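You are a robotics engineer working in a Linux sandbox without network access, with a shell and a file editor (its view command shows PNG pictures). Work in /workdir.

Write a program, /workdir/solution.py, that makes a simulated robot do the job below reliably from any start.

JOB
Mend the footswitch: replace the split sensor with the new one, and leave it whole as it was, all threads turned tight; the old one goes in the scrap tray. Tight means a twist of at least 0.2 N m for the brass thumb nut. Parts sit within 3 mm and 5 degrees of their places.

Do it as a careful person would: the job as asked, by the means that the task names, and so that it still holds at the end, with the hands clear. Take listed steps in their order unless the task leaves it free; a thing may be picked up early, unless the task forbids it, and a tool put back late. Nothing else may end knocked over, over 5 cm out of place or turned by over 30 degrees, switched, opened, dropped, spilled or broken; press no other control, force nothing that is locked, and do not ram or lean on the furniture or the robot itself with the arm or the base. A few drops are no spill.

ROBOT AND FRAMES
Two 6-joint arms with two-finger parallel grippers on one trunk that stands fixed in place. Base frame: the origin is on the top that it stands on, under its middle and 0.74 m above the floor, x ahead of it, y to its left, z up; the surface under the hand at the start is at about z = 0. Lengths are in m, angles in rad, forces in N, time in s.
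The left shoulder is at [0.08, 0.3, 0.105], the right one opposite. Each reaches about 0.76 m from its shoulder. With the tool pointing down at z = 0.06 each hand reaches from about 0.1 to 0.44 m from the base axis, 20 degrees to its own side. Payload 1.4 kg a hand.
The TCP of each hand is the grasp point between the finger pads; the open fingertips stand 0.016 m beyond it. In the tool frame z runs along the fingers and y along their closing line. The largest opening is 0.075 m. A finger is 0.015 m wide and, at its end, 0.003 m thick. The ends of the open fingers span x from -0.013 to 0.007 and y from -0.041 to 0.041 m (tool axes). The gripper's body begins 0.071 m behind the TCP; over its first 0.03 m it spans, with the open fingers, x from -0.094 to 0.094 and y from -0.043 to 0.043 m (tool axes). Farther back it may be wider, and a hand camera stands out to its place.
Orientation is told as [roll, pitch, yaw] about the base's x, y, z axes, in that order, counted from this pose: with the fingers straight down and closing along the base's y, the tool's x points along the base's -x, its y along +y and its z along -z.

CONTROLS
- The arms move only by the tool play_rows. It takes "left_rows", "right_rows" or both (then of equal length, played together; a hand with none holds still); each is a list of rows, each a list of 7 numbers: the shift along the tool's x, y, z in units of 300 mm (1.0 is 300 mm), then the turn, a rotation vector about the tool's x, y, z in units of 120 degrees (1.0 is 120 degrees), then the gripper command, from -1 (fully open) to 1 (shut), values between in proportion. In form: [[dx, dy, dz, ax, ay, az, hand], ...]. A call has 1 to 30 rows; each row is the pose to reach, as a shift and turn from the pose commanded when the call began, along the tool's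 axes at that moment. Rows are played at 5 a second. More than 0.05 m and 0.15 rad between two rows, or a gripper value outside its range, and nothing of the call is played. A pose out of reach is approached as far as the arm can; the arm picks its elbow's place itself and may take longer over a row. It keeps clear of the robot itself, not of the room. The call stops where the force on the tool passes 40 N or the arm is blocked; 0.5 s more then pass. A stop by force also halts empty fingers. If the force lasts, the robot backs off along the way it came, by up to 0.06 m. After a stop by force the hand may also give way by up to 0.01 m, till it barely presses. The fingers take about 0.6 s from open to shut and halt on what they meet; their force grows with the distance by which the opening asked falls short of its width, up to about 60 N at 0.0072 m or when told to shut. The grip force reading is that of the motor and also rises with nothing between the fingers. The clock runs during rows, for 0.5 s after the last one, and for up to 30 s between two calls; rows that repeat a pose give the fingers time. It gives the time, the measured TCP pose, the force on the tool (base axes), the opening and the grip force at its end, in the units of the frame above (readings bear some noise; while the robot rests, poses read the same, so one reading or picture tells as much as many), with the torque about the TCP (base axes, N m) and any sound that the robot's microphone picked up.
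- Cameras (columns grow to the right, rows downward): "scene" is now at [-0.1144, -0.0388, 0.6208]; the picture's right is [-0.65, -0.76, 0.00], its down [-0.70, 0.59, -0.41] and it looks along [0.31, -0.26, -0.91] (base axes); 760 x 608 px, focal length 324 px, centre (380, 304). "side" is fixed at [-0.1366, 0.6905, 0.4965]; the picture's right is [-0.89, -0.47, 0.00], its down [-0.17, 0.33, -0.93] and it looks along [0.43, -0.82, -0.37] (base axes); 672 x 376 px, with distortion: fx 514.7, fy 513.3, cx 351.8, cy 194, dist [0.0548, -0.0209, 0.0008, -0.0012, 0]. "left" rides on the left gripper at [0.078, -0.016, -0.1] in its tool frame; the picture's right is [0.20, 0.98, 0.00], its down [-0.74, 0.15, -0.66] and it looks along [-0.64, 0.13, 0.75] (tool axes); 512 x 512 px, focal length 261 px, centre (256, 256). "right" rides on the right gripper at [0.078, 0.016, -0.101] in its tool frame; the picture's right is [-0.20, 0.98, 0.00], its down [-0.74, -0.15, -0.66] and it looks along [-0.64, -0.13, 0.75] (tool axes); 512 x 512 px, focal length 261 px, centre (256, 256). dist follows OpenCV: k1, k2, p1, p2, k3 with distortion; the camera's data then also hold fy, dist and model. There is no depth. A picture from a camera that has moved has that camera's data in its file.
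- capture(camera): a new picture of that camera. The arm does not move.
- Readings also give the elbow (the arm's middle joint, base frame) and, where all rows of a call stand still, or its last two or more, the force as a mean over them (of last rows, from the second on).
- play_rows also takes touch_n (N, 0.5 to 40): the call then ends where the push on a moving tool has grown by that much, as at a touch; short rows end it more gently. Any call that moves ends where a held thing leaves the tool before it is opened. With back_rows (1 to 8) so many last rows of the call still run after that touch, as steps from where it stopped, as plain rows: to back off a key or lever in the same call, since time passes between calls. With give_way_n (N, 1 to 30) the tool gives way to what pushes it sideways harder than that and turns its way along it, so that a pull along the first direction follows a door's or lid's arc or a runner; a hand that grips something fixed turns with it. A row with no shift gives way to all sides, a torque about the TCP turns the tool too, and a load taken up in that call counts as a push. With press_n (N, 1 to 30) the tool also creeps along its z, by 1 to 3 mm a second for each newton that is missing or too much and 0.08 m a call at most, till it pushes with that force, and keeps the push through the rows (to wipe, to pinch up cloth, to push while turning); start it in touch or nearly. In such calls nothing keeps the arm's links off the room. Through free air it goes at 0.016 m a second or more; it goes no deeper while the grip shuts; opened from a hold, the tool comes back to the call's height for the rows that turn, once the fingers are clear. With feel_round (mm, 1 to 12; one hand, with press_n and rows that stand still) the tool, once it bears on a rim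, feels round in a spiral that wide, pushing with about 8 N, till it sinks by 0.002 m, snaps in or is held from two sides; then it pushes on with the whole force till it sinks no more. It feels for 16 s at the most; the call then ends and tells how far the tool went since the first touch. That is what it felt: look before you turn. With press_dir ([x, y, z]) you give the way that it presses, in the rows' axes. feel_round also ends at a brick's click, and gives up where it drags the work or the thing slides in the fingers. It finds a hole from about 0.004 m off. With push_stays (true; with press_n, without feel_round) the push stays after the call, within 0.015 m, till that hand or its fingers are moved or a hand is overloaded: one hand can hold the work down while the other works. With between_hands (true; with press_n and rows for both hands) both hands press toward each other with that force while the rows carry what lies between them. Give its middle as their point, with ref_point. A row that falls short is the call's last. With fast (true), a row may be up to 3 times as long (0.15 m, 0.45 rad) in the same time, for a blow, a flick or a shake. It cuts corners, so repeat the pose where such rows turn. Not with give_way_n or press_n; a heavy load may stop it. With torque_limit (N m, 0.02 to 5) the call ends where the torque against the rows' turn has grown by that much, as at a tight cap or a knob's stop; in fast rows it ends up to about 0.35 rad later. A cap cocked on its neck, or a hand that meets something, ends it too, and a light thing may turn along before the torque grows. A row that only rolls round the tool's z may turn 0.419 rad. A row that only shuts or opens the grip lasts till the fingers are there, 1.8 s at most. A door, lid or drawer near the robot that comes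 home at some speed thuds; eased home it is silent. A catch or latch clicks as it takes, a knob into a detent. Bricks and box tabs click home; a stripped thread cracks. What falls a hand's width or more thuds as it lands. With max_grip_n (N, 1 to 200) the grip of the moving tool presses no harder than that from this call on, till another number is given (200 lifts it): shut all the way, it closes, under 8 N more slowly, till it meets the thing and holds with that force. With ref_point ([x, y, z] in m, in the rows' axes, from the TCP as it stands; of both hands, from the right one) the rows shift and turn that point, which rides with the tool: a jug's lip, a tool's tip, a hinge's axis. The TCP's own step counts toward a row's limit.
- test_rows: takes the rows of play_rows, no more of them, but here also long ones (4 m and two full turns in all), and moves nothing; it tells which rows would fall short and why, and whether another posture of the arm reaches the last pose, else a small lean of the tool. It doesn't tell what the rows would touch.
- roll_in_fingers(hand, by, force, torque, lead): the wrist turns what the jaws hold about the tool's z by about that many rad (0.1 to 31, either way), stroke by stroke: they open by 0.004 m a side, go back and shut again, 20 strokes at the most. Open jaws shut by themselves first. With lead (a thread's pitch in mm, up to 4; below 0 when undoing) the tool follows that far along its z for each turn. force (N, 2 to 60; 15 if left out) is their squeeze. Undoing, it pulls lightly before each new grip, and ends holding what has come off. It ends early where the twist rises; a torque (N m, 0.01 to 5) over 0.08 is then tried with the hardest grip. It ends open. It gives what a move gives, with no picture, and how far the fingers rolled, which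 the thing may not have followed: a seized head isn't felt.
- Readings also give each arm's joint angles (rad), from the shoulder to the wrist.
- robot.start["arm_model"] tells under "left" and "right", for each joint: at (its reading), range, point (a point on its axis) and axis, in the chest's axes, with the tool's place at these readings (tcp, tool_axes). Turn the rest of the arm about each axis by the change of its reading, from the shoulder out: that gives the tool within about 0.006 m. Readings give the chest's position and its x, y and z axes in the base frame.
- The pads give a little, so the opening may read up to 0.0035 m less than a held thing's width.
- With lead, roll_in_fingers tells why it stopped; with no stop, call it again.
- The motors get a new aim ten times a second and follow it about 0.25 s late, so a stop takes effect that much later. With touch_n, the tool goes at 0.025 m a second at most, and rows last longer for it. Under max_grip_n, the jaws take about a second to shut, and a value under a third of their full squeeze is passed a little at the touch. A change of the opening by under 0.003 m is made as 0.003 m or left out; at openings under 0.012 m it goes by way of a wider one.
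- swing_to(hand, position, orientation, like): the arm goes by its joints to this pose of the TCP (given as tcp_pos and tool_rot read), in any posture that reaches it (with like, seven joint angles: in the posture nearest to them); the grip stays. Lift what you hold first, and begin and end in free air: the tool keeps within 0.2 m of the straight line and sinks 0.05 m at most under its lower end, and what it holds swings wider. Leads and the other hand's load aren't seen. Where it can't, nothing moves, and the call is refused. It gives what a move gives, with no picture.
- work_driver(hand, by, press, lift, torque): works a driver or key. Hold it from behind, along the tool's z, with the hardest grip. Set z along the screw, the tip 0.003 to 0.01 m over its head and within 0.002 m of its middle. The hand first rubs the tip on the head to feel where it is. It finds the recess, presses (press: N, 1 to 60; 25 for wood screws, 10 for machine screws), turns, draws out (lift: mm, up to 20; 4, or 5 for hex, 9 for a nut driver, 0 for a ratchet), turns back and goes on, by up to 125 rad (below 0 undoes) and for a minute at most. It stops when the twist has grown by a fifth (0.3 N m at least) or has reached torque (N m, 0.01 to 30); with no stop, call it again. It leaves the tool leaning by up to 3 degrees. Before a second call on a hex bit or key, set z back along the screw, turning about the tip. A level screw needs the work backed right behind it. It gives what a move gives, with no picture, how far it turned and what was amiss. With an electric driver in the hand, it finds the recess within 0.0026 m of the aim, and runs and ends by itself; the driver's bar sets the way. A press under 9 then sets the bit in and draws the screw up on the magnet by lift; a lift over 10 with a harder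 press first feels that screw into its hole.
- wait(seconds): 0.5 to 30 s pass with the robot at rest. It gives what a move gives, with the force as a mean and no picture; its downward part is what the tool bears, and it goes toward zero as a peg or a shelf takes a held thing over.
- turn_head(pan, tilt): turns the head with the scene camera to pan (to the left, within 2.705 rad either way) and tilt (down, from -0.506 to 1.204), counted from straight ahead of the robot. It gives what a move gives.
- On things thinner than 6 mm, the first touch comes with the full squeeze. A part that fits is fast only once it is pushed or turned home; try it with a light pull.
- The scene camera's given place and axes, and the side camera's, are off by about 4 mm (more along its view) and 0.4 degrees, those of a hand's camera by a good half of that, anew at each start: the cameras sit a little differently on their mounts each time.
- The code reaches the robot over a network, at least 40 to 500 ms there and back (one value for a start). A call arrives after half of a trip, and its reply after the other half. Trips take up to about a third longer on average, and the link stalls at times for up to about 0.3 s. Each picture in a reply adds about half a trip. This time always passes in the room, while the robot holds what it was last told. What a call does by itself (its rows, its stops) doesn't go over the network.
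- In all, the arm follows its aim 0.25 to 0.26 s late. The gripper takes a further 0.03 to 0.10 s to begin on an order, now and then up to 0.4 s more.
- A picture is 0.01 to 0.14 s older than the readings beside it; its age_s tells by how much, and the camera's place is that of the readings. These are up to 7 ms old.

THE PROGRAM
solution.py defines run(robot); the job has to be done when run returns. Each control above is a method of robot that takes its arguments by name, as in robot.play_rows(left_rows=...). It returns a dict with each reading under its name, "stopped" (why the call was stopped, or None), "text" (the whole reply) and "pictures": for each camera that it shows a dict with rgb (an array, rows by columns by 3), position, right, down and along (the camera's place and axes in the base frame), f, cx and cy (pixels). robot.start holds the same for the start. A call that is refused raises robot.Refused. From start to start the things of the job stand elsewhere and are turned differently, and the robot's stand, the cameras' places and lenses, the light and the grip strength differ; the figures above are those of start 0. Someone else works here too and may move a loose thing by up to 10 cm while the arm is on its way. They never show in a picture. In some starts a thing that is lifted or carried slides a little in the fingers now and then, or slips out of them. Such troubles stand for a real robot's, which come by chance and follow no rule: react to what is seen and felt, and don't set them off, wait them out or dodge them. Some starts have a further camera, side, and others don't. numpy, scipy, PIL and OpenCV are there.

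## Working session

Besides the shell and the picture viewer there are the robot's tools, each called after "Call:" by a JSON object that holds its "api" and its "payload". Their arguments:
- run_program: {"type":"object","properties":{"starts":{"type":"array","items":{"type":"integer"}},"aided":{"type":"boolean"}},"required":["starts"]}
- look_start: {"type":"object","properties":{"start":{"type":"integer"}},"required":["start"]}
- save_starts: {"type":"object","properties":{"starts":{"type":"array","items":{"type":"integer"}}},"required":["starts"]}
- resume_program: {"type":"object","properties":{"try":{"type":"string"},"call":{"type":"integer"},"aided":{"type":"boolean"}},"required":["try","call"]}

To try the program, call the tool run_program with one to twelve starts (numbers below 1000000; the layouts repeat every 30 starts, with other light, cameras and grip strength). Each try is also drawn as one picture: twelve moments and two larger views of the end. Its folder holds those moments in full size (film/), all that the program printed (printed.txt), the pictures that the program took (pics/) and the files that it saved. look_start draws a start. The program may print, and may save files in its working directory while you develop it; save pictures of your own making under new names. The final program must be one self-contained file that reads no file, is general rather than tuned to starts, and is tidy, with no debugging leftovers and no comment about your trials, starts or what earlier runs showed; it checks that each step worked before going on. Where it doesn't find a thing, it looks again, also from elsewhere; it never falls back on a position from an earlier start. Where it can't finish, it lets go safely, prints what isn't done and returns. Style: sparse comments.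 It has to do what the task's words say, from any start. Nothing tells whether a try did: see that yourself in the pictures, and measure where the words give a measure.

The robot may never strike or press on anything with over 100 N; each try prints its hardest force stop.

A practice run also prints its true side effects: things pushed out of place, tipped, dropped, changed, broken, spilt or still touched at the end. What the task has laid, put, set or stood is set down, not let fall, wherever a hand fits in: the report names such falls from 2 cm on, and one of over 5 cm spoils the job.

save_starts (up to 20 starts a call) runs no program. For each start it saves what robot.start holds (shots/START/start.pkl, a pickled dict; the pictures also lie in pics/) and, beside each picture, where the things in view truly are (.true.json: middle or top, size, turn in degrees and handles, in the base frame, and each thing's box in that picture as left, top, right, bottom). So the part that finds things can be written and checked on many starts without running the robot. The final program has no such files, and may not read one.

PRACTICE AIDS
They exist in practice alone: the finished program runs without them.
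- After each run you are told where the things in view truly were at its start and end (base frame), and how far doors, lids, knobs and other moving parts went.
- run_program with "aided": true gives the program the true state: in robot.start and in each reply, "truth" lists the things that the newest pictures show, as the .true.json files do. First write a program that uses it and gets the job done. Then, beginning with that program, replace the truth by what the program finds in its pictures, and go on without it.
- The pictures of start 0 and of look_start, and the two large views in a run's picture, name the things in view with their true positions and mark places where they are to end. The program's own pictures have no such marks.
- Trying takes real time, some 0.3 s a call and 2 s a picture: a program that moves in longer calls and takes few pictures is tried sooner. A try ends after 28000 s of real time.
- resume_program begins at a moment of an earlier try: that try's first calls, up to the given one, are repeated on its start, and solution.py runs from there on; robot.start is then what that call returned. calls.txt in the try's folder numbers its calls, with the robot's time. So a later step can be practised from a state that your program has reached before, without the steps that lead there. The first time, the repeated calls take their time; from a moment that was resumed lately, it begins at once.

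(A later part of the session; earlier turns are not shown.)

View /workdir/pics/a.png

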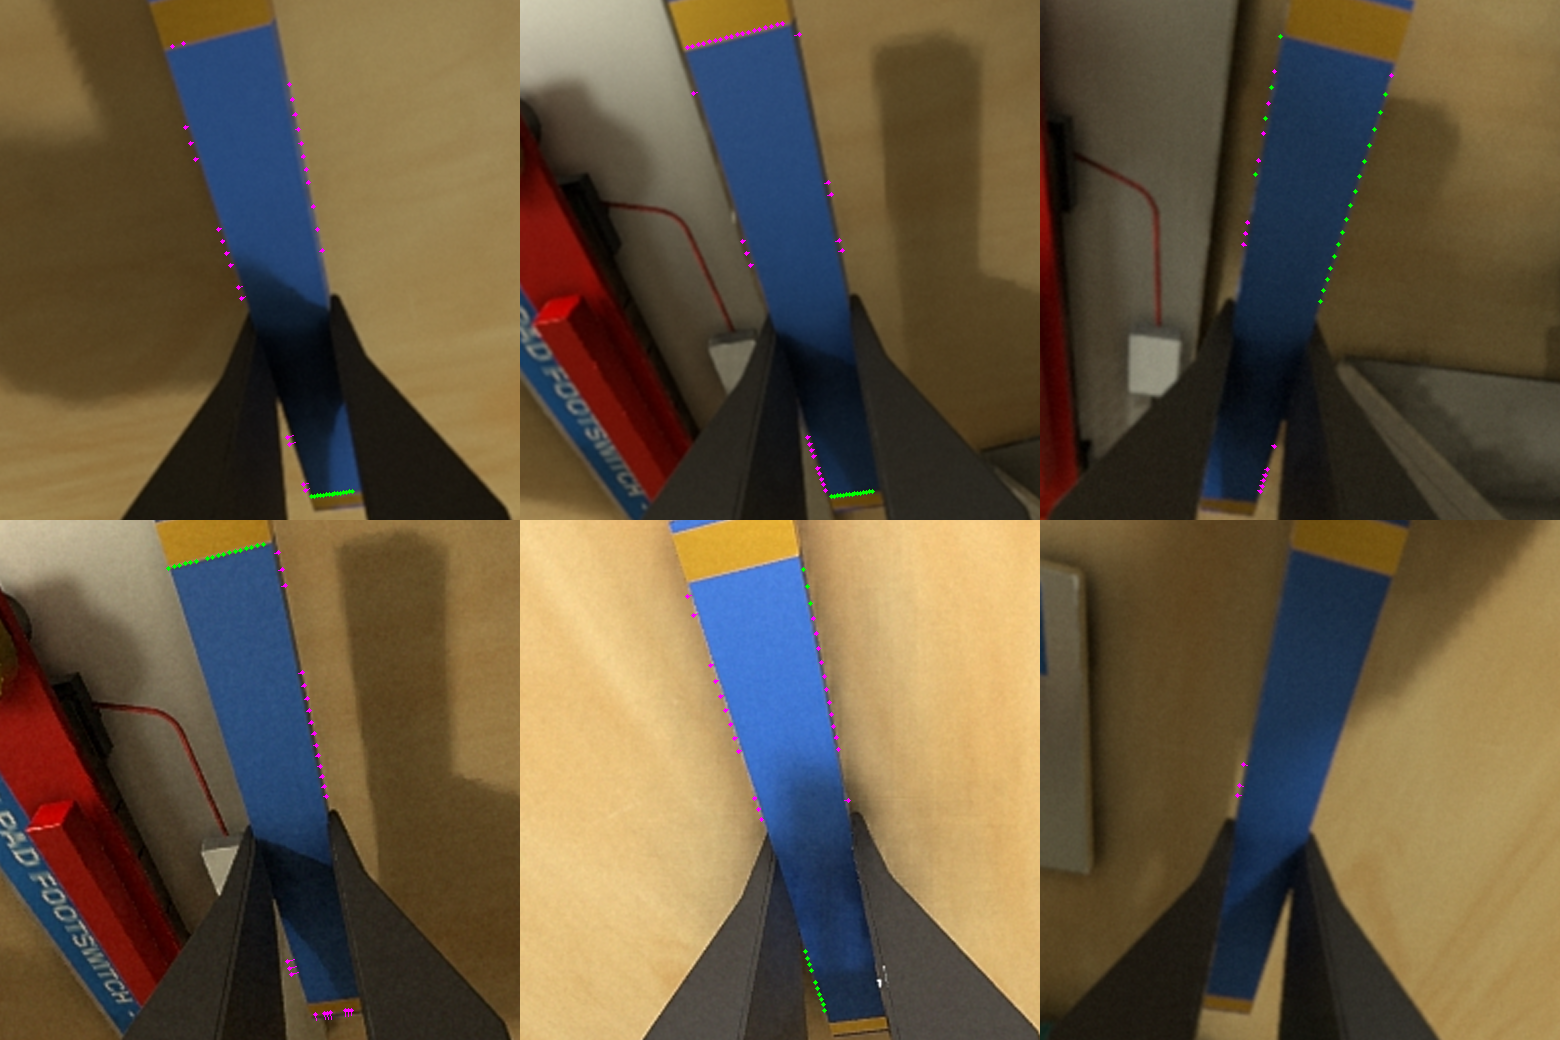

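```bash
cd /workdir && ls && wc -l src/* && cat build.sh && cat src/a_geo.py src/b_edges.py
```

```text
__pycache__
build.sh
buildx.sh
crop.py
dev
kv.py
lg.sh
mont.py
pics
rect.py
runs
shots
solution.py
src
src_v1
start0
summ.py
   83 src/a_geo.py
  192 src/b_edges.py
   86 src/c_parts.py
  320 src/d_arm.py
   75 src/dev.py
  501 src/e_job.py
   18 src/x1.py
   25 src/x2.py
   31 src/x3.py
   57 src/x4.py
   24 src/x5.py
   41 src/x6.py
   13 src/x7.py
   26 src/x8.py
 1492 total
#!/bin/bash
# usage: build.sh [RUN CHECKPOINT|- -] [STOP]
cd /workdir
if [ -n "$1" ] && [ "$1" != - ]; then R="('$1','$2')"; grep "checkpoint $2 " runs/$1/log.txt; else R=None; fi
{ cat src/a_geo.py src/b_edges.py src/c_parts.py src/d_arm.py src/dev.py; echo "RESUME = $R; STOP = '$3'"; cat src/e_job.py; } > solution.py
python3 -m py_compile solution.py; date
import contextlib
import itertools

import cv2
import numpy as np
from scipy.linalg import block_diag
from scipy.ndimage import gaussian_filter1d, map_coordinates
from scipy.spatial.transform import Rotation

inv = np.linalg.inv
norm = np.linalg.norm
DOWN = np.diag([-1.0, 1.0, -1.0])


class Trouble(Exception):
    """A step could not be done."""


class Mishap(Trouble):
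    """A step went wrong, but can be begun again."""


# ---------------------------------------------------------------- poses

def pose(turn=None, at=(0, 0, 0)):
    T = np.eye(4)
    if turn is not None:
        T[:3, :3] = turn
    T[:3, 3] = at
    return T


def shift(x=0.0, y=0.0, z=0.0):
    return pose(None, (x, y, z))


def rodrigues(vector):
    return cv2.Rodrigues(np.array(vector, float))[0]


def level(x, y, z, yaw=0.0):
    return pose(rodrigues([0, 0, yaw]), (x, y, z))


def downward(x, y, z, yaw=0.0):
    return level(x, y, z, yaw) @ pose(DOWN)


def twist(x):
    return pose(rodrigues(x[3:]), x[:3])


def untwist(T):
    return np.r_[T[:3, 3], Rotation.from_matrix(T[:3, :3]).as_rotvec()]


def apply(T, points):
    return np.asarray(points) @ T[:3, :3].T + T[:3, 3]


def heading(T):
    """Yaw of an upright part or of a tool that points down."""
    return np.arctan2(-T[0, 1], T[1, 1])


def wrap(angle, period=2 * np.pi):
    return (angle + period / 2) % period - period / 2


def lean(T):
    return np.arccos(min(1.0, abs(T[2, 2])))


def flattened(T, z):
    return level(T[0, 3], T[1, 3], z, heading(T))


def raised(T, z):
    return shift(z=z - T[2, 3]) @ T


def apart(A, B):
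    return norm(A[:2, 3] - B[:2, 3])


# ---------------------------------------------------------------- pictures

def ramp(value, low, high):
    return np.clip((value - low) / (high - low), 0, 1)


COLOURS = {
    "blue": lambda r, g, b: ramp(b / r, 1.1, 1.5) * ramp(b / g, 1.05, 1.2),
    "red": lambda r, g, b: ramp(r / g, 1.7, 2.6) * ramp(g / b, 0.75, 0.95),
    "yellow": lambda r, g, b: ramp(g / b, 1.9, 2.7) * ramp(g / r, 0.45, 0.6),
    "green": lambda r, g, b: ramp(g / r, 0.9, 0.98) * ramp(g / np.sqrt(r * b), 1.13, 1.22) * ramp(g / b, 1.15, 1.3)}


class Picture:
    """A camera picture with the colour channels in which the parts' edges show."""

    def __init__(self, data):
        self.f = data["f"]
        self.centre = np.array([data["cx"], data["cy"]]) - 0.5
        axes = np.array([data["right"], data["down"], data["along"]]).T
        self.pose = pose(Rotation.from_matrix(axes).as_matrix(), data["position"])
        self.rgb = np.asarray(data["rgb"], np.float32)
        self.size = np.array(self.rgb.shape[1::-1])
        self.hidden = np.zeros(self.rgb.shape[:2], np.uint8)
        r, g, b = self.planes = cv2.split(self.rgb)
        total = r + g + b + 20
        blue = ((b - r) / total > 0.1).astype(np.uint8)
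        patch = cv2.morphologyEx(blue, cv2.MORPH_CLOSE, np.ones((13, 13), np.uint8))
        self.channel = {
            "blue": b - r, "patch": cv2.GaussianBlur(patch * np.float32(100), (0, 0), 1),
            "bluish": 300 * (b - r) / total, "reddish": 300 * (r - g) / total, "greenish": 300 * (g - r) / total,
            "yellowish": 300 * (g - b) / total, "light": total / 3, "dark": -self.rgb.max(2)}

    def project(self, T, points):
        v = apply(T, points)
        return v[..., :2] / np.maximum(v[..., 2:], 1e-3) * self.f + self.centre

    def sample(self, image, u):
        return map_coordinates(image, [u[..., 1], u[..., 0]], order=1, mode="nearest")

    def shows(self, u):
        inside = ((u > 3) & (u < self.size - 4)).all(-1)
        return inside & (self.sample(self.hidden, u) == 0)

    def cover(self, T, points, margin=5):
        """Marks the outline of these points as hidden."""
        if apply(T, points)[:, 2].min() < 0.01:
            return
        hull = cv2.convexHull(np.clip(self.project(T, points), -2000, 2000).astype(np.int32))
        cv2.fillPoly(self.hidden, [hull], 255)
        cv2.polylines(self.hidden, [hull], True, 255, margin)

    def top_view(self, points, colour):
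        """How much each of these places shows of a colour, and whether it is in view."""
        u = self.project(inv(self.pose), points)
        r, g, b = (self.sample(image, u) + 5 for image in self.planes)
        seen = self.shows(u)
        return COLOURS[colour](r, g, b) * seen, seen

    def find_edges(self, T, edges, reach):
        """Looks across each point of an outline for its edge: model points, pixels, normals."""
        points, along = edges.points, edges.along
        if edges.side:
            outward = np.cross(along, [0, 0, 1])
            facing = ((inv(T)[:3, 3] - points) * outward).sum(1) * edges.side > 0
            points, along = points[facing], along[facing]
        u = self.project(T, points)
        seen = self.shows(u)
        points, u = points[seen], u[seen]
        t = self.project(T, points + 1e-4 * along[seen]) - u
        t /= norm(t, axis=1, keepdims=True) + 1e-12
        n = np.c_[-t[:, 1], t[:, 0]]
        s = np.arange(-reach - 2, reach + 2.01, 0.5)
        grid = u[:, None] + s[None, :, None] * n[:, None]

        def fall(image):
            profile = sum(self.sample(image, grid + k * t[:, None]) for k in (-1, 0, 1)) / 3
            return -2 * gaussian_filter1d(profile, 1.4, axis=1, order=1)

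        if edges.channel == "any":
            slope = norm([fall(image) for image in self.planes], axis=0)
        else:
            slope = fall(self.channel[edges.channel])
        best = np.argmax(slope[:, 4:-4] * (1 - 0.3 * (s[4:-4] / reach) ** 2), 1) + 4
        a, b, c = (slope[np.arange(len(u)), best + k] for k in (-1, 0, 1))
        offset = s[best] + 0.5 * np.clip(0.5 * (a - c) / np.minimum(a - 2 * b + c, -1e-6), -1, 1)
        found = u + offset[:, None] * n
        good = (b > edges.contrast) & (b >= a) & (b >= c) & self.shows(found)
        return points[good], found[good], n[good], len(u)


class Edges:
    """Points on an outline that has more of a colour channel to its left than to its right.

    With side 1 only the stretch that faces the camera counts, with -1 the one turned away.
    """

    def __init__(self, corners, channel, contrast=5, side=0, step=0.003, closed=True):
        corners = np.array(corners, float)
        points, along = [], []
        for a, b in zip(corners, np.roll(corners, -1, 0) if closed else corners[1:]):
            count = max(1, round(norm(b - a) / step))
            points += [a + (b - a) * (k + 0.5) / count for k in range(count)]
            along += [(b - a) / norm(b - a)] * count
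        self.points, self.along = np.array(points), np.array(along)
        self.channel, self.contrast, self.side = channel, contrast, side


def rectangle(x0, x1, y0, y1, z):
    return [(x0, y0, z), (x1, y0, z), (x1, y1, z), (x0, y1, z)]


def circle(radius, z, count=40, x=0.0, y=0.0):
    a = np.arange(count) * 2 * np.pi / count
    radius /= np.cos(np.pi / count)
    return np.c_[x + radius * np.cos(a), y + radius * np.sin(a), np.full(count, z)]


def silhouette(outline, height, channel, contrast=8, **options):
    """The edges of an upright solid on this outline: its top's far ones and its foot's near ones."""
    return [Edges(np.add(outline, (0, 0, height)), channel, contrast, side=-1, **options),
            Edges(outline, channel, contrast, side=1, **options)]


def fit(picture, place, spread, stages, start=None):
    """Fits outlines to a picture.

    place(x) is the part's pose in the camera for the unknowns x, whose prior covariance is spread;
    stages lists (outlines, reach in pixels). Gives x, its covariance, and how many points
    lie on an edge and how many were in view.
    """
    prior = inv(spread)
    x = np.zeros(len(prior)) if start is None else np.array(start, float)
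    for outlines, reach in stages:
        found = [picture.find_edges(place(x), edges, reach) for edges in outlines]
        points, pixels, normals = (np.concatenate([f[k] for f in found]) for k in range(3))
        scale = max(0.4, reach / 4)

        def miss(x):
            return ((picture.project(place(x), points) - pixels) * normals).sum(1)

        r = miss(x)
        J = np.array([(miss(x + 1e-5 * d) - r) / 1e-5 for d in np.eye(len(x))]).T
        for k in range(5):
            weight = 1 / (1 + (r / (scale * (3 if k == 0 else 1))) ** 2) ** 2 / (2 * scale) ** 2
            information = J.T @ (J * weight[:, None]) + prior
            x = x - np.linalg.solve(information, J.T @ (weight * r) + prior @ x)
            r = miss(x)
    return x, inv(information), int((abs(r) < 0.7).sum()), sum(f[3] for f in found)


def refine(picture, T, loose, stages):
    """A part's pose, fitted from T, which is off by about loose along and about its axes."""
    view = inv(picture.pose) @ T
    x, _, good, seen = fit(picture, lambda x: view @ twist(x), np.diag(np.maximum(loose, 1e-6) ** 2), stages)
    note("  refine", T @ twist(x), good, seen)  # dev
    return T @ twist(x), good / max(seen, 12)


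def spot(picture, part, around, radius, yaws=None):
    """Where a part's colours fit best within radius of a place: its pose, and about the share of it that shows."""
    cell = 0.002 if radius < 0.2 else 0.004 if part.size[1] > 0.09 else 0.003
    half = int((max(part.size[:2]) + 0.025) / cell)
    count = int(radius / cell) + half
    x, y = np.meshgrid(*[np.arange(-count, count + 1) * cell] * 2, indexing="ij")
    near = np.hypot(x, y) <= radius
    kx, ky = (v[count - half:count + half + 1, count - half:count + half + 1] for v in (x, y))
    maps = []
    for colour, (_, _, z), _ in part.patches:
        points = np.stack([x, y, np.full_like(x, z)], -1) + around
        maps.append(np.array(picture.top_view(points, colour), np.float32))
    best, found = 0, None
    for yaw in part.yaws if yaws is None else yaws:
        u, v = kx * np.cos(yaw) + ky * np.sin(yaw), ky * np.cos(yaw) - kx * np.sin(yaw)
        score, area = 0, 0
        for (shown, seen), (_, middle, sizes) in zip(maps, part.patches):
            if len(sizes) == 1:
                outside = np.hypot(u, v) - sizes[0]
            else:
                outside = np.maximum(abs(u - middle[0]) - sizes[0], abs(v - middle[1]) - sizes[1])
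            inside = ramp(outside, cell / 2, -cell / 2)
            around_it = ramp(outside, 0.005, 0.014) * (outside < 0.022)
            weight = 1.2 * inside + 0.3 * ramp(outside, 0.012, -0.004) - 0.5 * around_it
            score = score + cv2.filter2D(shown, -1, weight) - cv2.filter2D(seen, -1, 0.5 * inside)
            area += inside.sum()
        k = np.unravel_index(np.argmax(score * near), score.shape)
        if score[k] / area > best:
            best, found = score[k] / area, level(x[k] + around[0], y[k] + around[1], around[2], yaw)
    note("  spot", part.name, found, round(best, 2))  # dev
    return found, best
```

```bash
cd /workdir && cat src/c_parts.py src/dev.py
```

```text
# ---------------------------------------------------------------- the parts, in their own frames

class Part:
    """A part with its origin under its middle and its length along y.

    size is half its width, half its length and its height; a patch is a colour, a middle and half sizes.
    The hand takes it with the TCP at grasp and its camera towards y; there the part is width wide,
    and the fingers are told to shut to squeeze.
    """

    def __init__(self, name, size, patches, edges=(), rough=None, grasp=(0, 0, 0), width=0, squeeze=0, turn=np.pi):
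        self.name, self.size, self.patches, self.width, self.squeeze = name, size, patches, width, squeeze
        self.edges, self.rough = list(edges), list(edges if rough is None else rough)
        self.hold = downward(*grasp, -np.pi / 2)
        self.round = not turn
        self.yaws = [0.0] if self.round else np.arange(0, turn, np.radians(4))
        self.corners = np.array([(x, y, z) for x in (-1, 1) for y in (-1, 1) for z in (0, 1)]) * size
        self.ends = np.array([(0, size[1], 0), (0, -size[1], 0)]) * (not self.round)

    def stages(self, *reaches):
        return [(self.rough if reach > 3 else self.edges, reach) for reach in reaches]


STUDS = (0.097, -0.097)
PLATE_TOP, SEAT, CRADLE_TOP, BAR_REST, NUT_REST, NUT_FREE, STUD_TOP = 0.0102, 0.011, 0.019, 0.027, 0.032, 0.0385, 0.043
TRAY_FLOOR, CARRY, PITCH = 0.004, 0.048, 0.001
OPEN, CLEAR, HARD = 0.075, 0.038, 0.0185
NUT_GRASP, TIGHT = 0.0185, 0.36

LABEL = rectangle(-0.0509, -0.025, -0.1199, 0.1199, 0.0115)
MOUNT = Part(
    "mount", (0.055, 0.13, 0.04),
    [("blue", (-0.038, 0, 0.0115), (0.013, 0.12)), ("red", (0, 0, 0.033), (0.013, 0.112))],
    edges=[Edges(LABEL, "blue", 6),
           Edges(rectangle(-0.0549, 0.0549, -0.1299, 0.1299, PLATE_TOP), "bluish", 3, side=-1),
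           Edges(rectangle(0.0322, 0.0498, -0.0139, 0.0139, 0.0201), "light", 5, step=0.002)],
    turn=2 * np.pi)
LABEL_PATCH = Edges(LABEL, "patch", 10)

BORE = Edges(circle(0.00335, 0.014, 16), "dark", 2)
NUTS = [Part(
    name, (0.0132, 0.0132, 0.014), [("yellow", (0, 0, 0.009), (0.0132,))],
    edges=[BORE, *silhouette(circle(0.013, 0.0016), 0.0124, "any", 6)],
    rough=[BORE, *silhouette(circle(0.013, 0.0016), 0.0124, "yellowish", 3)],
    grasp=(0, 0, NUT_GRASP), width=0.0264, squeeze=0.0232, turn=0) for name in ("left nut", "right nut")]
STUDS_OF = dict(zip(NUTS, STUDS))

BAR = Part(
    "bar", (0.013, 0.112, 0.019), [("red", (0, 0, 0.005), (0.013, 0.112))],
    edges=silhouette(rectangle(-0.0129, 0.0129, -0.1119, 0.1119, 0), 0.005, "reddish")
    + [edges for y in STUDS for edges in silhouette(circle(0.0039, 0, 20, y=y)[::-1], 0.005, "reddish", 5)],
    grasp=(0, 0.028, 0.023), width=0.012, squeeze=0.005)

NEW = Part(
    "new sensor", (0.01, 0.075, 0.016), [("blue", (0, 0, 0.012), (0.01, 0.0665))],
    edges=[edges for s in (1, -1) for edges in (
        *silhouette([(0.01 * s, -0.064 * s, 0), (0.01 * s, 0.064 * s, 0)], 0.016, "bluish", closed=False),
        Edges([(0.009 * s, 0.0665 * s, 0.016), (-0.009 * s, 0.0665 * s, 0.016)], "blue", 6, step=0.001, closed=False))],
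    grasp=(0, 0, 0.0195), width=0.02, squeeze=0.015)

OLD = Part(
    "split sensor", (0.01, 0.075, 0.016), [("green", (0, y, 0.015), (0.01, 0.0035)) for y in (0.07, -0.07)],
    edges=[Edges(rectangle(-0.01, 0.01, y - 0.0035, y + 0.0035, 0.016), "greenish", 3, step=0.001) for y in (0.07, -0.07)],
    grasp=(0, 0, 0.0195), width=0.02, squeeze=0.015)

TRAY = Part("tray", (0.05, 0.1, 0.028), [("yellow", (0, 0, 0.024), (0.05, 0.1))])

# What the fingers have to keep clear of on the mount: middles and sizes, as for parts.
SOLIDS = [((0, 0, 0), (0.055, 0.13, 0.0115)), ((0, 0, 0), (0.0145, 0.112, NUT_REST)), ((0, 0, 0), (0.006, 0.05, 0.046)),
          ((0.041, 0, 0), (0.009, 0.014, 0.02)), *[((0, y, 0), (0.003, 0.003, STUD_TOP)) for y in STUDS]]

FINGER = np.array([(-0.0571, 0.0028, -0.04), (-0.0095, 0, 0.0139), (0.0047, 0, 0.0157),
                   (0.0047, 0.003, 0.0157), (0.0045, 0.0079, -0.0109), (0.0046, 0.0184, -0.036)])
HAND_BODY = [(x, y, z) for x in (-0.085, 0.012) for y in (-0.06, 0.06) for z in (-0.066, -0.1)]


def finger_outline(width, side):
    return (FINGER + [0, width / 2, 0]) * [1, side, 1]


def finger_points(width):
    return np.array([(x, side * (width / 2 + y), 0.016 - back)
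                     for back in np.arange(0, 0.046, 0.005) for side in (1, -1) for y in (0, 0.003 + 0.22 * back)
                     for x in np.linspace(-0.008 - 0.88 * back, 0.005, 6)])

import pickle, os
np.set_printoptions(precision=2, suppress=True, linewidth=200)
KEPT = []
import builtins
_log = open('log.txt', 'w')
def print(*a):
    builtins.print(*a, file=_log, flush=True)
    if str(a[0]).startswith(('MISHAP', 'Stopped', 'The hands')): builtins.print(*a)
def fmt(T):
    e = Rotation.from_matrix(T[:3, :3] @ (DOWN if T[2, 2] < 0 else np.eye(3))).as_euler('xyz')
    return '[%.1f %.1f %.1f|%.1f %.1f %.1f]' % (*(T[:3, 3] * 1000), *np.degrees(e))
def note(kind, *a):
    if kind == 'MISHAP':
        import traceback; print('MISHAP', *a); print(traceback.format_exc()[-500:])
    elif kind == 'play':
        s = a[0]; r = s.reply
        print('  %.0fs play' % r['time'], s.hand[0], a[1], a[2] or '', fmt(s.where()), 'aim-q', ((s.aim - s.q) * 1000).round(), 'w%.1f' % (s.width * 1000), 'F', r[s.hand + '_wrist_force'], 'M', r[s.hand + '_ft_torque'][2], 'G', r[s.hand + '_gripper_force'], r['stopped'] or '', extra(r))
    elif kind == 'sight':
        s = a[0]; print('  sight', fmt(s.where(errors=s.errors + a[1])), 'was', fmt(s.where()), a[2:])
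    else:
        print(kind, *[fmt(x) if isinstance(x, np.ndarray) and x.shape == (4, 4) else x * 1000 if isinstance(x, np.ndarray) else x for x in a])
def extra(r):
    return [l for l in r['text'].split('\n') if not l.startswith(('time', 'left_', 'right_', 'chest', 'head pan', 'left joints allow', 'right joints allow'))] or ''
def keep(arm, picture):
    n = len(KEPT); KEPT.append(n)
    os.makedirs('k', exist_ok=True)
    pickle.dump(dict(rgb=picture.rgb.astype(np.uint8), pose=picture.pose, eye=arm.eye, q=arm.q, width=arm.width, errors=arm.errors.copy(), hand=arm.hand, time=arm.reply['time'], mounted=picture.mounted, hidden=picture.hidden, f=picture.f, truth=getattr(arm.robot, 'last_truth', None), base=arm.base(), at={p.name: T for p, T in arm.things.items()}, held=arm.held, load=arm.load and arm.load.name), open('k%03d.pkl' % n, 'wb'))
    print('  pic', n, truths(arm))
def truths(arm):
    out = []
    for t in getattr(arm.robot, 'last_truth', []):
        if t['name'] in ('sensor', 'split sensor', 'red pressure bar', 'brass thumb nut', 'sensor mount') and (t['foot_top_z'][1] > 0.05 or t['tilt']):
            out.append('%s %s yaw %s tilt %s z %s' % (t['name'], t['centre'], t['yaw'], t['tilt'], t['foot_top_z']))
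    return '; '.join(out)
def truth(robot, reply, name):
    return [t for t in reply['truth'] if t['name'] == name]

class Counting:
    def __init__(self, robot, n=0):
        self._r, self.n = robot, n
    def __getattr__(self, name):
        a = getattr(self._r, name)
        if not callable(a) or name == 'Refused':
            return a
        def f(**k):
            self.n += 1
            r = a(**k)
            if 'truth' in r: self.last_truth = r['truth']
            return r
        return f
import time as _time
_T0 = _time.time()
SHORT = dict(zip(["find the footswitch", "take off the left nut", "take off the right nut", "take off the bar", "scrap the split sensor", "fit the new sensor", "put back the bar", "put back and tighten the left nut", "put back and tighten the right nut"], "survey undo0 undo1 baroff scrap new baron nut0 nut1".split()))
def checkpoint(job, name):
    name = SHORT.get(name, name)
    arms = [{k: v for k, v in a.__dict__.items() if k != 'robot'} for a in job.arms]
    for a in arms: a['load'] = a['load'] and a['load'].name
    for a in arms: a['reply'] = {k: v for k, v in a['reply'].items() if k != 'pictures'}
    pickle.dump(({p.name: T for p, T in job.at.items()}, job.head, arms, job.robot.n), open('cp_%s.pkl' % name, 'wb'))
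    print('=== checkpoint', name, 'call', job.robot.n, 'sim', max(a['reply']['time'] for a in arms), 'real %.0f' % (_time.time() - _T0))
    return name == STOP
def restore(robot, path):
    at, head, arms, n = pickle.load(open(path, 'rb'))
    parts = {p.name: p for p in (*NUTS, BAR, NEW, OLD, TRAY)}
    job = Job.__new__(Job); job.robot = Counting(robot, n); job.arms = []; job.head = head
    job.at = {parts[k]: T for k, T in at.items()}
    for a in arms:
        arm = Arm.__new__(Arm); arm.__dict__.update(a); arm.robot = job.robot; arm.load = parts.get(a['load']); job.arms.append(arm)
    job.arm = job.arms[0]
    return job
def dev_begin(job, robot, steps):
    if RESUME:
        return restore(robot, '/workdir/runs/%s/cp_%s.pkl' % RESUME), steps[[SHORT[s[0]] for s in steps].index(RESUME[1]) + 1:]
    return Job(Counting(robot)), steps
```

```bash
cd /workdir && cat src/d_arm.py
```

```text
# ---------------------------------------------------------------- an arm with its camera

class Arm:
    """One arm. Poses are true ones in the mount's frame; the joints' errors are learnt by eye."""

    FRICTION = np.array([0.0055, 0.007, 0.007, 0.004, 0.005, 0.0055])
    PLAY = np.array([0.003, 0.002, 0.002, 0.003, 0.003, 0.003])

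    def __init__(self, robot, hand, mount):
        self.robot, self.hand, self.mount = robot, hand, mount
        model = robot.start["arm_model"][hand]
        chest = np.array(robot.start["chest position"])
        self.moving = [i for i, axis in enumerate(model["axis"]) if any(axis)]
        self.home, self.limits, self.points, self.axes = (
            np.array(model[key], float)[self.moving] for key in ("at", "range", "point", "axis"))
        self.points += chest
        self.axes /= norm(self.axes, axis=1, keepdims=True)
        self.tool = pose(Rotation.from_matrix(np.array(model["tool_axes"]).T).as_matrix(), model["tcp"] + chest)
        self.read(robot.start)
        self.aim = self.q.copy()
        self.opening, self.load, self.held = OPEN, None, None
        self.woken = self.sighted = False
        self.eye = inv(self.fk(self.q)) @ Picture(robot.start["pictures"][hand]).pose
        # Unknowns: six joint offsets, the mount's x, y and yaw, and six joints' play at present.
        self.errors = np.zeros(15)
        self.spread = np.diag(np.r_[[0.04] * 6, 0.01, 0.01, 0.03, self.PLAY] ** 2)
        self.seen_at = self.q.copy()

    def fk(self, q, jacobian=False):
        T, axes, points = np.eye(4), [], []
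        for axis, point, angle in zip(self.axes, self.points, q - self.home):
            axes.append(T[:3, :3] @ axis)
            points.append(apply(T, point))
            R = rodrigues(axis * angle)
            T = T @ pose(R, point - R @ point)
        T = T @ self.tool
        if jacobian:
            return T, np.c_[np.cross(axes, T[:3, 3] - points), axes].T
        return T

    def ik(self, T, q):
        """Joint angles near q for a pose in the base frame, or None."""
        for _ in range(40):
            now, J = self.fk(q, True)
            miss = np.r_[T[:3, 3] - now[:3, 3], untwist(pose(T[:3, :3] @ now[:3, :3].T))[3:]]
            if abs(miss).max() < 2e-6:
                return q
            step = np.linalg.solve(J.T @ J + 1e-6 * np.eye(6), J.T @ miss)
            q = q + step / max(1, abs(step).max() / 0.4)
        return None

    def read(self, reply):
        self.reply = reply
        turn = Rotation.from_euler("xyz", reply[self.hand + "_tool_rot"]).as_matrix() @ DOWN
        rough = np.array(reply[self.hand + "_joint angles"])[self.moving]
        q = self.ik(pose(turn, reply[self.hand + "_tcp_pos"]), rough)
        self.q = rough if q is None else q
        self.width = reply[self.hand + "_width"]
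        return reply

    def base(self, errors=None):
        """The mount's frame in the base frame."""
        e = self.errors if errors is None else errors
        return self.mount @ level(e[6], e[7], 0, e[8])

    def where(self, q=None, errors=None):
        e = self.errors if errors is None else errors
        return inv(self.base(e)) @ self.fk((self.q if q is None else q) + e[:6] + e[9:])

    def joints_for(self, T, near=None, margin=0.03):
        """The readings at which the tool truly is at T, or None if it is out of reach."""
        T = self.base() @ T
        if near is None:
            near = np.array([0, 0.3, 1.6, 1.2, 1.57, 0])
            outward = T[:3, 3] - 0.044 * T[:3, 0] - self.points[0]
            azimuth = np.arctan2(outward[1], outward[0])
            near[0] = azimuth * self.axes[0, 2]
            near[5] = wrap(heading(T) - azimuth) * np.sign(self.axes[5, 2])
        q = self.ik(T, near)
        if q is None:
            return None
        q = q - self.errors[:6] - self.errors[9:]
        return q if (q > self.limits[:, 0] + margin).all() and (q < self.limits[:, 1] - margin).all() else None

    def play(self, path, widths=None, **options):
        """Commands these joint angles, one row for each, with one opening or one for each row."""
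        widths = np.broadcast_to(self.opening if widths is None else widths, len(path))
        origin = inv(self.fk(self.aim))
        steps = [untwist(origin @ self.fk(q)) for q in path]
        rows = [np.r_[s[:3] / 0.3, s[3:] / np.radians(120), 1 - 2 * w / OPEN].tolist() for s, w in zip(steps, widths)]
        reply = self.read(self.robot.play_rows(**{self.hand + "_rows": rows}, **options))
        self.aim, self.opening = path[-1].copy(), widths[-1]
        halted = reply["stopped"] or any("out of reach" in key for key in reply)
        note("play", self, len(rows), options)  # dev
        if halted:
            self.restart()
        if self.load and not self.grips():
            raise Mishap("the %s slipped out" % self.load.name)
        if halted:
            raise Mishap("the %s arm was stopped" % self.hand)

    def restart(self):
        """After a stop the commanded pose is unknown, so the arm is told to be where it is."""
        self.aim = self.q.copy()
        with contextlib.suppress(self.robot.Refused):
            self.read(self.robot.swing_to(
                hand=self.hand, position=self.reply[self.hand + "_tcp_pos"],
                orientation=self.reply[self.hand + "_tool_rot"], like=self.reply[self.hand + "_joint angles"]))
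            note("play", self, 0, "restart")  # dev

    def against_friction(self, path, insist=False):
        """Leads each joint by its friction in the way that it last has to go; with insist, by its lag if that is more."""
        led, at, way = [], self.q, np.zeros(6)
        for q in path:
            moves = abs(q - at) > 0.0015
            way, at = np.where(moves, np.sign(q - at), way), np.where(moves, q, at)
            led.append(q + way * np.clip(insist * way * (self.aim - self.q), self.FRICTION, 0.02))
        return led

    def move(self, T, opening=None, pace=0.03, insist=False):
        """Moves along a straight line to the true pose T, by at most pace a row."""
        goal = self.joints_for(T, margin=0.01)
        if goal is None:
            raise Mishap("a pose is out of the %s arm's reach" % self.hand)
        a, b = self.fk(self.aim), self.fk(goal)
        turn = (goal - self.aim)[[0, 5]] @ np.sign(self.axes[[0, 5], 2])
        turn += wrap(heading(b) - heading(a) - turn)
        tilt = untwist(inv(level(0, 0, 0, turn) @ a) @ b)[3:]
        count = int(np.ceil(max(1, norm(b[:3, 3] - a[:3, 3]) / pace, (abs(turn) + norm(tilt)) / 0.12)))
        path, q = [], self.aim
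        for s in np.arange(1, count + 1) / count:
            R = rodrigues([0, 0, s * turn]) @ a[:3, :3] @ rodrigues(s * tilt)
            q = self.ik(pose(R, a[:3, 3] + s * (b[:3, 3] - a[:3, 3])), q)
            if q is None:
                raise Mishap("a path is out of the %s arm's reach" % self.hand)
            q = np.clip(q, self.limits[:, 0] + 0.01, self.limits[:, 1] - 0.01)
            path.append(q)
        path = self.against_friction(path, insist)
        for k in range(0, count, 28):
            self.play(path[k:k + 28], opening)

    def travel(self, T, opening=None):
        """Goes to T over whatever stands on the mount."""
        now = self.where()
        if apart(now, T) > 0.008 or abs(wrap(heading(now) - heading(T))) > 0.15:
            height = 0.078
            if self.load:
                height = CARRY + now[2, 3] - apply(now @ self.held, self.load.ends)[:, 2].min()
            self.rise(height)
            if T[2, 3] < height - 0.003:
                self.move(raised(T, height), opening)
        self.move(T, opening, pace=0.03 if apart(self.where(), T) > 0.008 else 0.015)

    def hover(self, T, opening=None):
        """Goes to T, over the mount, and makes sure of it by a look."""
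        for _ in range(3):
            self.travel(T, opening)
            picture = self.look()
            if picture.mounted and apart(self.where(), T) < 0.008:
                return picture
        raise Mishap("the %s hand has lost sight of the footswitch" % self.hand)

    def rise(self, height=0.08):
        now = self.where()
        if now[2, 3] < height - 0.003:
            self.move(raised(now, height), pace=0.012)

    def reaches(self, T):
        return all(self.joints_for(raised(T, z), margin=0.06) is not None for z in (T[2, 3], 0.08))

    def rest_pose(self, radius=0.22):
        """The hand drawn in towards its shoulder, on the side away from the other arm."""
        x, y, _ = self.points[0]
        azimuth = np.sign(y) * 0.3
        return inv(self.base()) @ downward(x + radius * np.cos(azimuth), y + radius * np.sin(azimuth), 0.125, azimuth)

    def yaw_range(self, x, y, z):
        """How far the hand, pointing down at this place, can be turned either way."""
        out = apply(self.base(), [x, y, z]) - self.points[0]
        middle = np.arctan2(out[1], out[0]) - heading(self.base())
        ends = []
        for way in (-1, 1):
            turn = 1.0
            while turn < 2.2 and self.joints_for(downward(x, y, z, middle + way * (turn + 0.05)), margin=0.05) is not None:
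                turn += 0.05
            ends.append(middle + way * turn)
        return ends

    def arc(self, x, y, z0, z1, yaw0, yaw1, rate=0.42):
        """Joint angles that turn the hand about the upright line through x, y, easing in and out."""
        count = int(np.ceil(abs(yaw1 - yaw0) / rate)) + 1
        steps = np.minimum(1, np.minimum(np.arange(count) + 1, count - np.arange(count)) / 2)
        path = [self.joints_for(downward(x, y, z0 + s * (z1 - z0), yaw0 + s * (yaw1 - yaw0)), margin=0.02)
                for s in np.cumsum(steps) / steps.sum()]
        if any(q is None for q in path):
            raise Mishap("the %s hand cannot turn there" % self.hand)
        return path

    def stroke(self, y, z0, z1, yaw0, yaw1, squeeze, back=True, **options):
        """Grips a nut and turns it; with back, lets go and turns the hand back."""
        path = self.arc(0, y, z0, z1, yaw0, yaw1)
        count = len(path)
        path = self.against_friction(path + (self.arc(0, y, z1, z1, yaw1, yaw0) if back else []))
        path = [self.aim] + path[:count] + [path[count - 1]] * 2 * back + path[count:]
        widths = [squeeze if k <= count + 1 else CLEAR for k in range(len(path))]
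        self.play(path, widths, fast=True, **options)

    def twist(self):
        return self.reply[self.hand + "_ft_torque"][2]

    def grip(self, opening):
        self.play([self.aim], opening)

    def grips(self):
        return self.reply[self.hand + "_gripper_force"] > 4 and self.width > self.opening + 0.0007

    def take(self, part, T):
        """Notes that the shut fingers hold a part that lay at T."""
        if not self.grips() or abs(self.width + 0.0015 - part.width) > 0.0028:
            raise Mishap("the fingers missed the %s" % part.name)
        picture = self.look()
        along, up = (inv(self.where() @ inv(part.hold)) @ T)[1:3, 3]
        self.load, self.held = part, inv(part.hold) @ shift(0, along, up)
        loose = (0.001, 0.002, 0.0003, 0.003, 0.003, 0) if part.round else (0.001, 0.002, 0.002, 0.03, 0.01, 0.01)
        return self.see_load(picture, loose)

    def see_load(self, picture, loose=(0.0005, 0.001, 0.0001, 0.001, 0.001, 0.002)):
        """Measures how the part lies in the fingers, and gives its pose."""
        part, tool = self.load, self.where()
        T, share = refine(picture, tool @ self.held, loose, part.stages(5, 3, 2, 2))
        slid, better = refine(picture, tool @ self.held, (0.001, 0.003 if part.round else 0.005, 0.004, 0.1, 0.01, 0.01),
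                              part.stages(14, 9, 5, 3, 2, 2))
        if better > share + 0.15:
            T, share = slid, better
        if share > 0.35:
            self.held = inv(tool) @ T
        note("  held", inv(part.hold @ self.held), round(share, 2), tool @ self.held)  # dev
        return tool @ self.held

    def let_go(self):
        """Opens the fingers and gives the place of what they held."""
        part, T = self.load, self.where() @ self.held
        self.load = None
        self.grip(part.width + 0.013)
        return T

    def snap(self):
        picture = Picture(self.robot.capture(camera=self.hand)["pictures"][self.hand])
        to_camera = inv(self.eye)
        picture.pose = self.where() @ self.eye
        picture.cover(to_camera, HAND_BODY)
        for side in (1, -1):
            corners = finger_outline(self.width, side)
            picture.cover(to_camera, corners[:5])
            root = corners[5] + [0, 0.02 * side, -0.03]
            picture.cover(to_camera, [corners[0], corners[4], corners[5], root, root - [0, 0.035 * side, 0]])
        return picture

    def calibrate_eye(self):
        """Finds the camera's true place on the hand from the outline of the open fingers."""
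        picture = Picture(self.robot.capture(camera=self.hand)["pictures"][self.hand])
        outlines = [Edges(finger_outline(self.width, side)[::-side], "dark", 3, step=0.002, closed=False)
                    for side in (1, -1)]
        x, _, good, seen = fit(picture, lambda x: inv(self.eye @ twist(x)), np.diag(np.repeat([0.003, 0.003], 3) ** 2),
                               [(outlines, reach) for reach in (14, 9, 5, 3, 2, 2)])
        note("eye", x, good, seen)  # dev
        if good > 0.5 * seen:
            self.eye = self.eye @ twist(x)
        return good > 0.5 * seen

    def learn(self, picture, stages, T=np.eye(4), loose=(0,) * 6, moved=None):
        """Corrects the arm's errors by a part that lies within loose of T. Gives the part's pose, or None.

        moved is the mount's rough pose, if it is not where it was thought to be.
        """
        start = np.zeros(21)
        if moved is not None:
            start[6:9] = *moved[:2, 3], heading(moved)
        turned = abs(self.q - self.seen_at)
        drift = np.r_[[0.004 * norm(turned)] * 6, [0.0002 + norm(start[6:8]) + 0.2 * abs(start[8])] * 3,
                      self.PLAY * (0.3 + np.minimum(1, turned / 0.006))]
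        drift[8] *= 4
        spread = block_diag(self.spread + np.diag(drift ** 2), np.diag(np.maximum(loose, 1e-6) ** 2))

        def place(x):
            return inv(self.where(errors=self.errors + x[:15]) @ self.eye) @ T @ twist(x[15:])

        x, spread, good, seen = fit(picture, place, spread, stages, start)
        note("sight", self, x[:15], good, seen)  # dev
        if good < max(40, (0.4 if moved is None else 0.5) * seen):
            return None
        self.errors += x[:15]
        self.spread, self.seen_at = spread[:15, :15], self.q.copy()
        picture.pose = self.where() @ self.eye
        return T @ twist(x[15:])

    def look(self):
        """Takes a picture and, where it shows the mount, corrects the arm's errors by it."""
        picture = self.snap()
        hidden = picture.hidden.copy()
        if self.load:
            picture.cover(inv(self.eye) @ self.held, self.load.corners, 3)

        def sight(*reaches, moved=None):
            stages = [([LABEL_PATCH], reach) for reach in reaches] + MOUNT.stages(6, 4, 2, 2)
            return self.learn(picture, stages, moved=moved) is not None

        if norm(self.q - self.seen_at) > 0.5:
            picture.mounted = self.sighted and (sight(16, 10) or sight())
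        else:
            picture.mounted = self.sighted and (sight() or sight(20, 10))
        if not picture.mounted:
            T, share = spot(picture, MOUNT, (0, 0, 0), 0.13, np.radians(np.arange(-44, 45, 4)))
            picture.mounted = share > 0.25 and sight(40, 25, 15, 10, moved=T)
        self.sighted |= picture.mounted
        picture.hidden = hidden
        keep(self, picture)  # dev
        return picture
```

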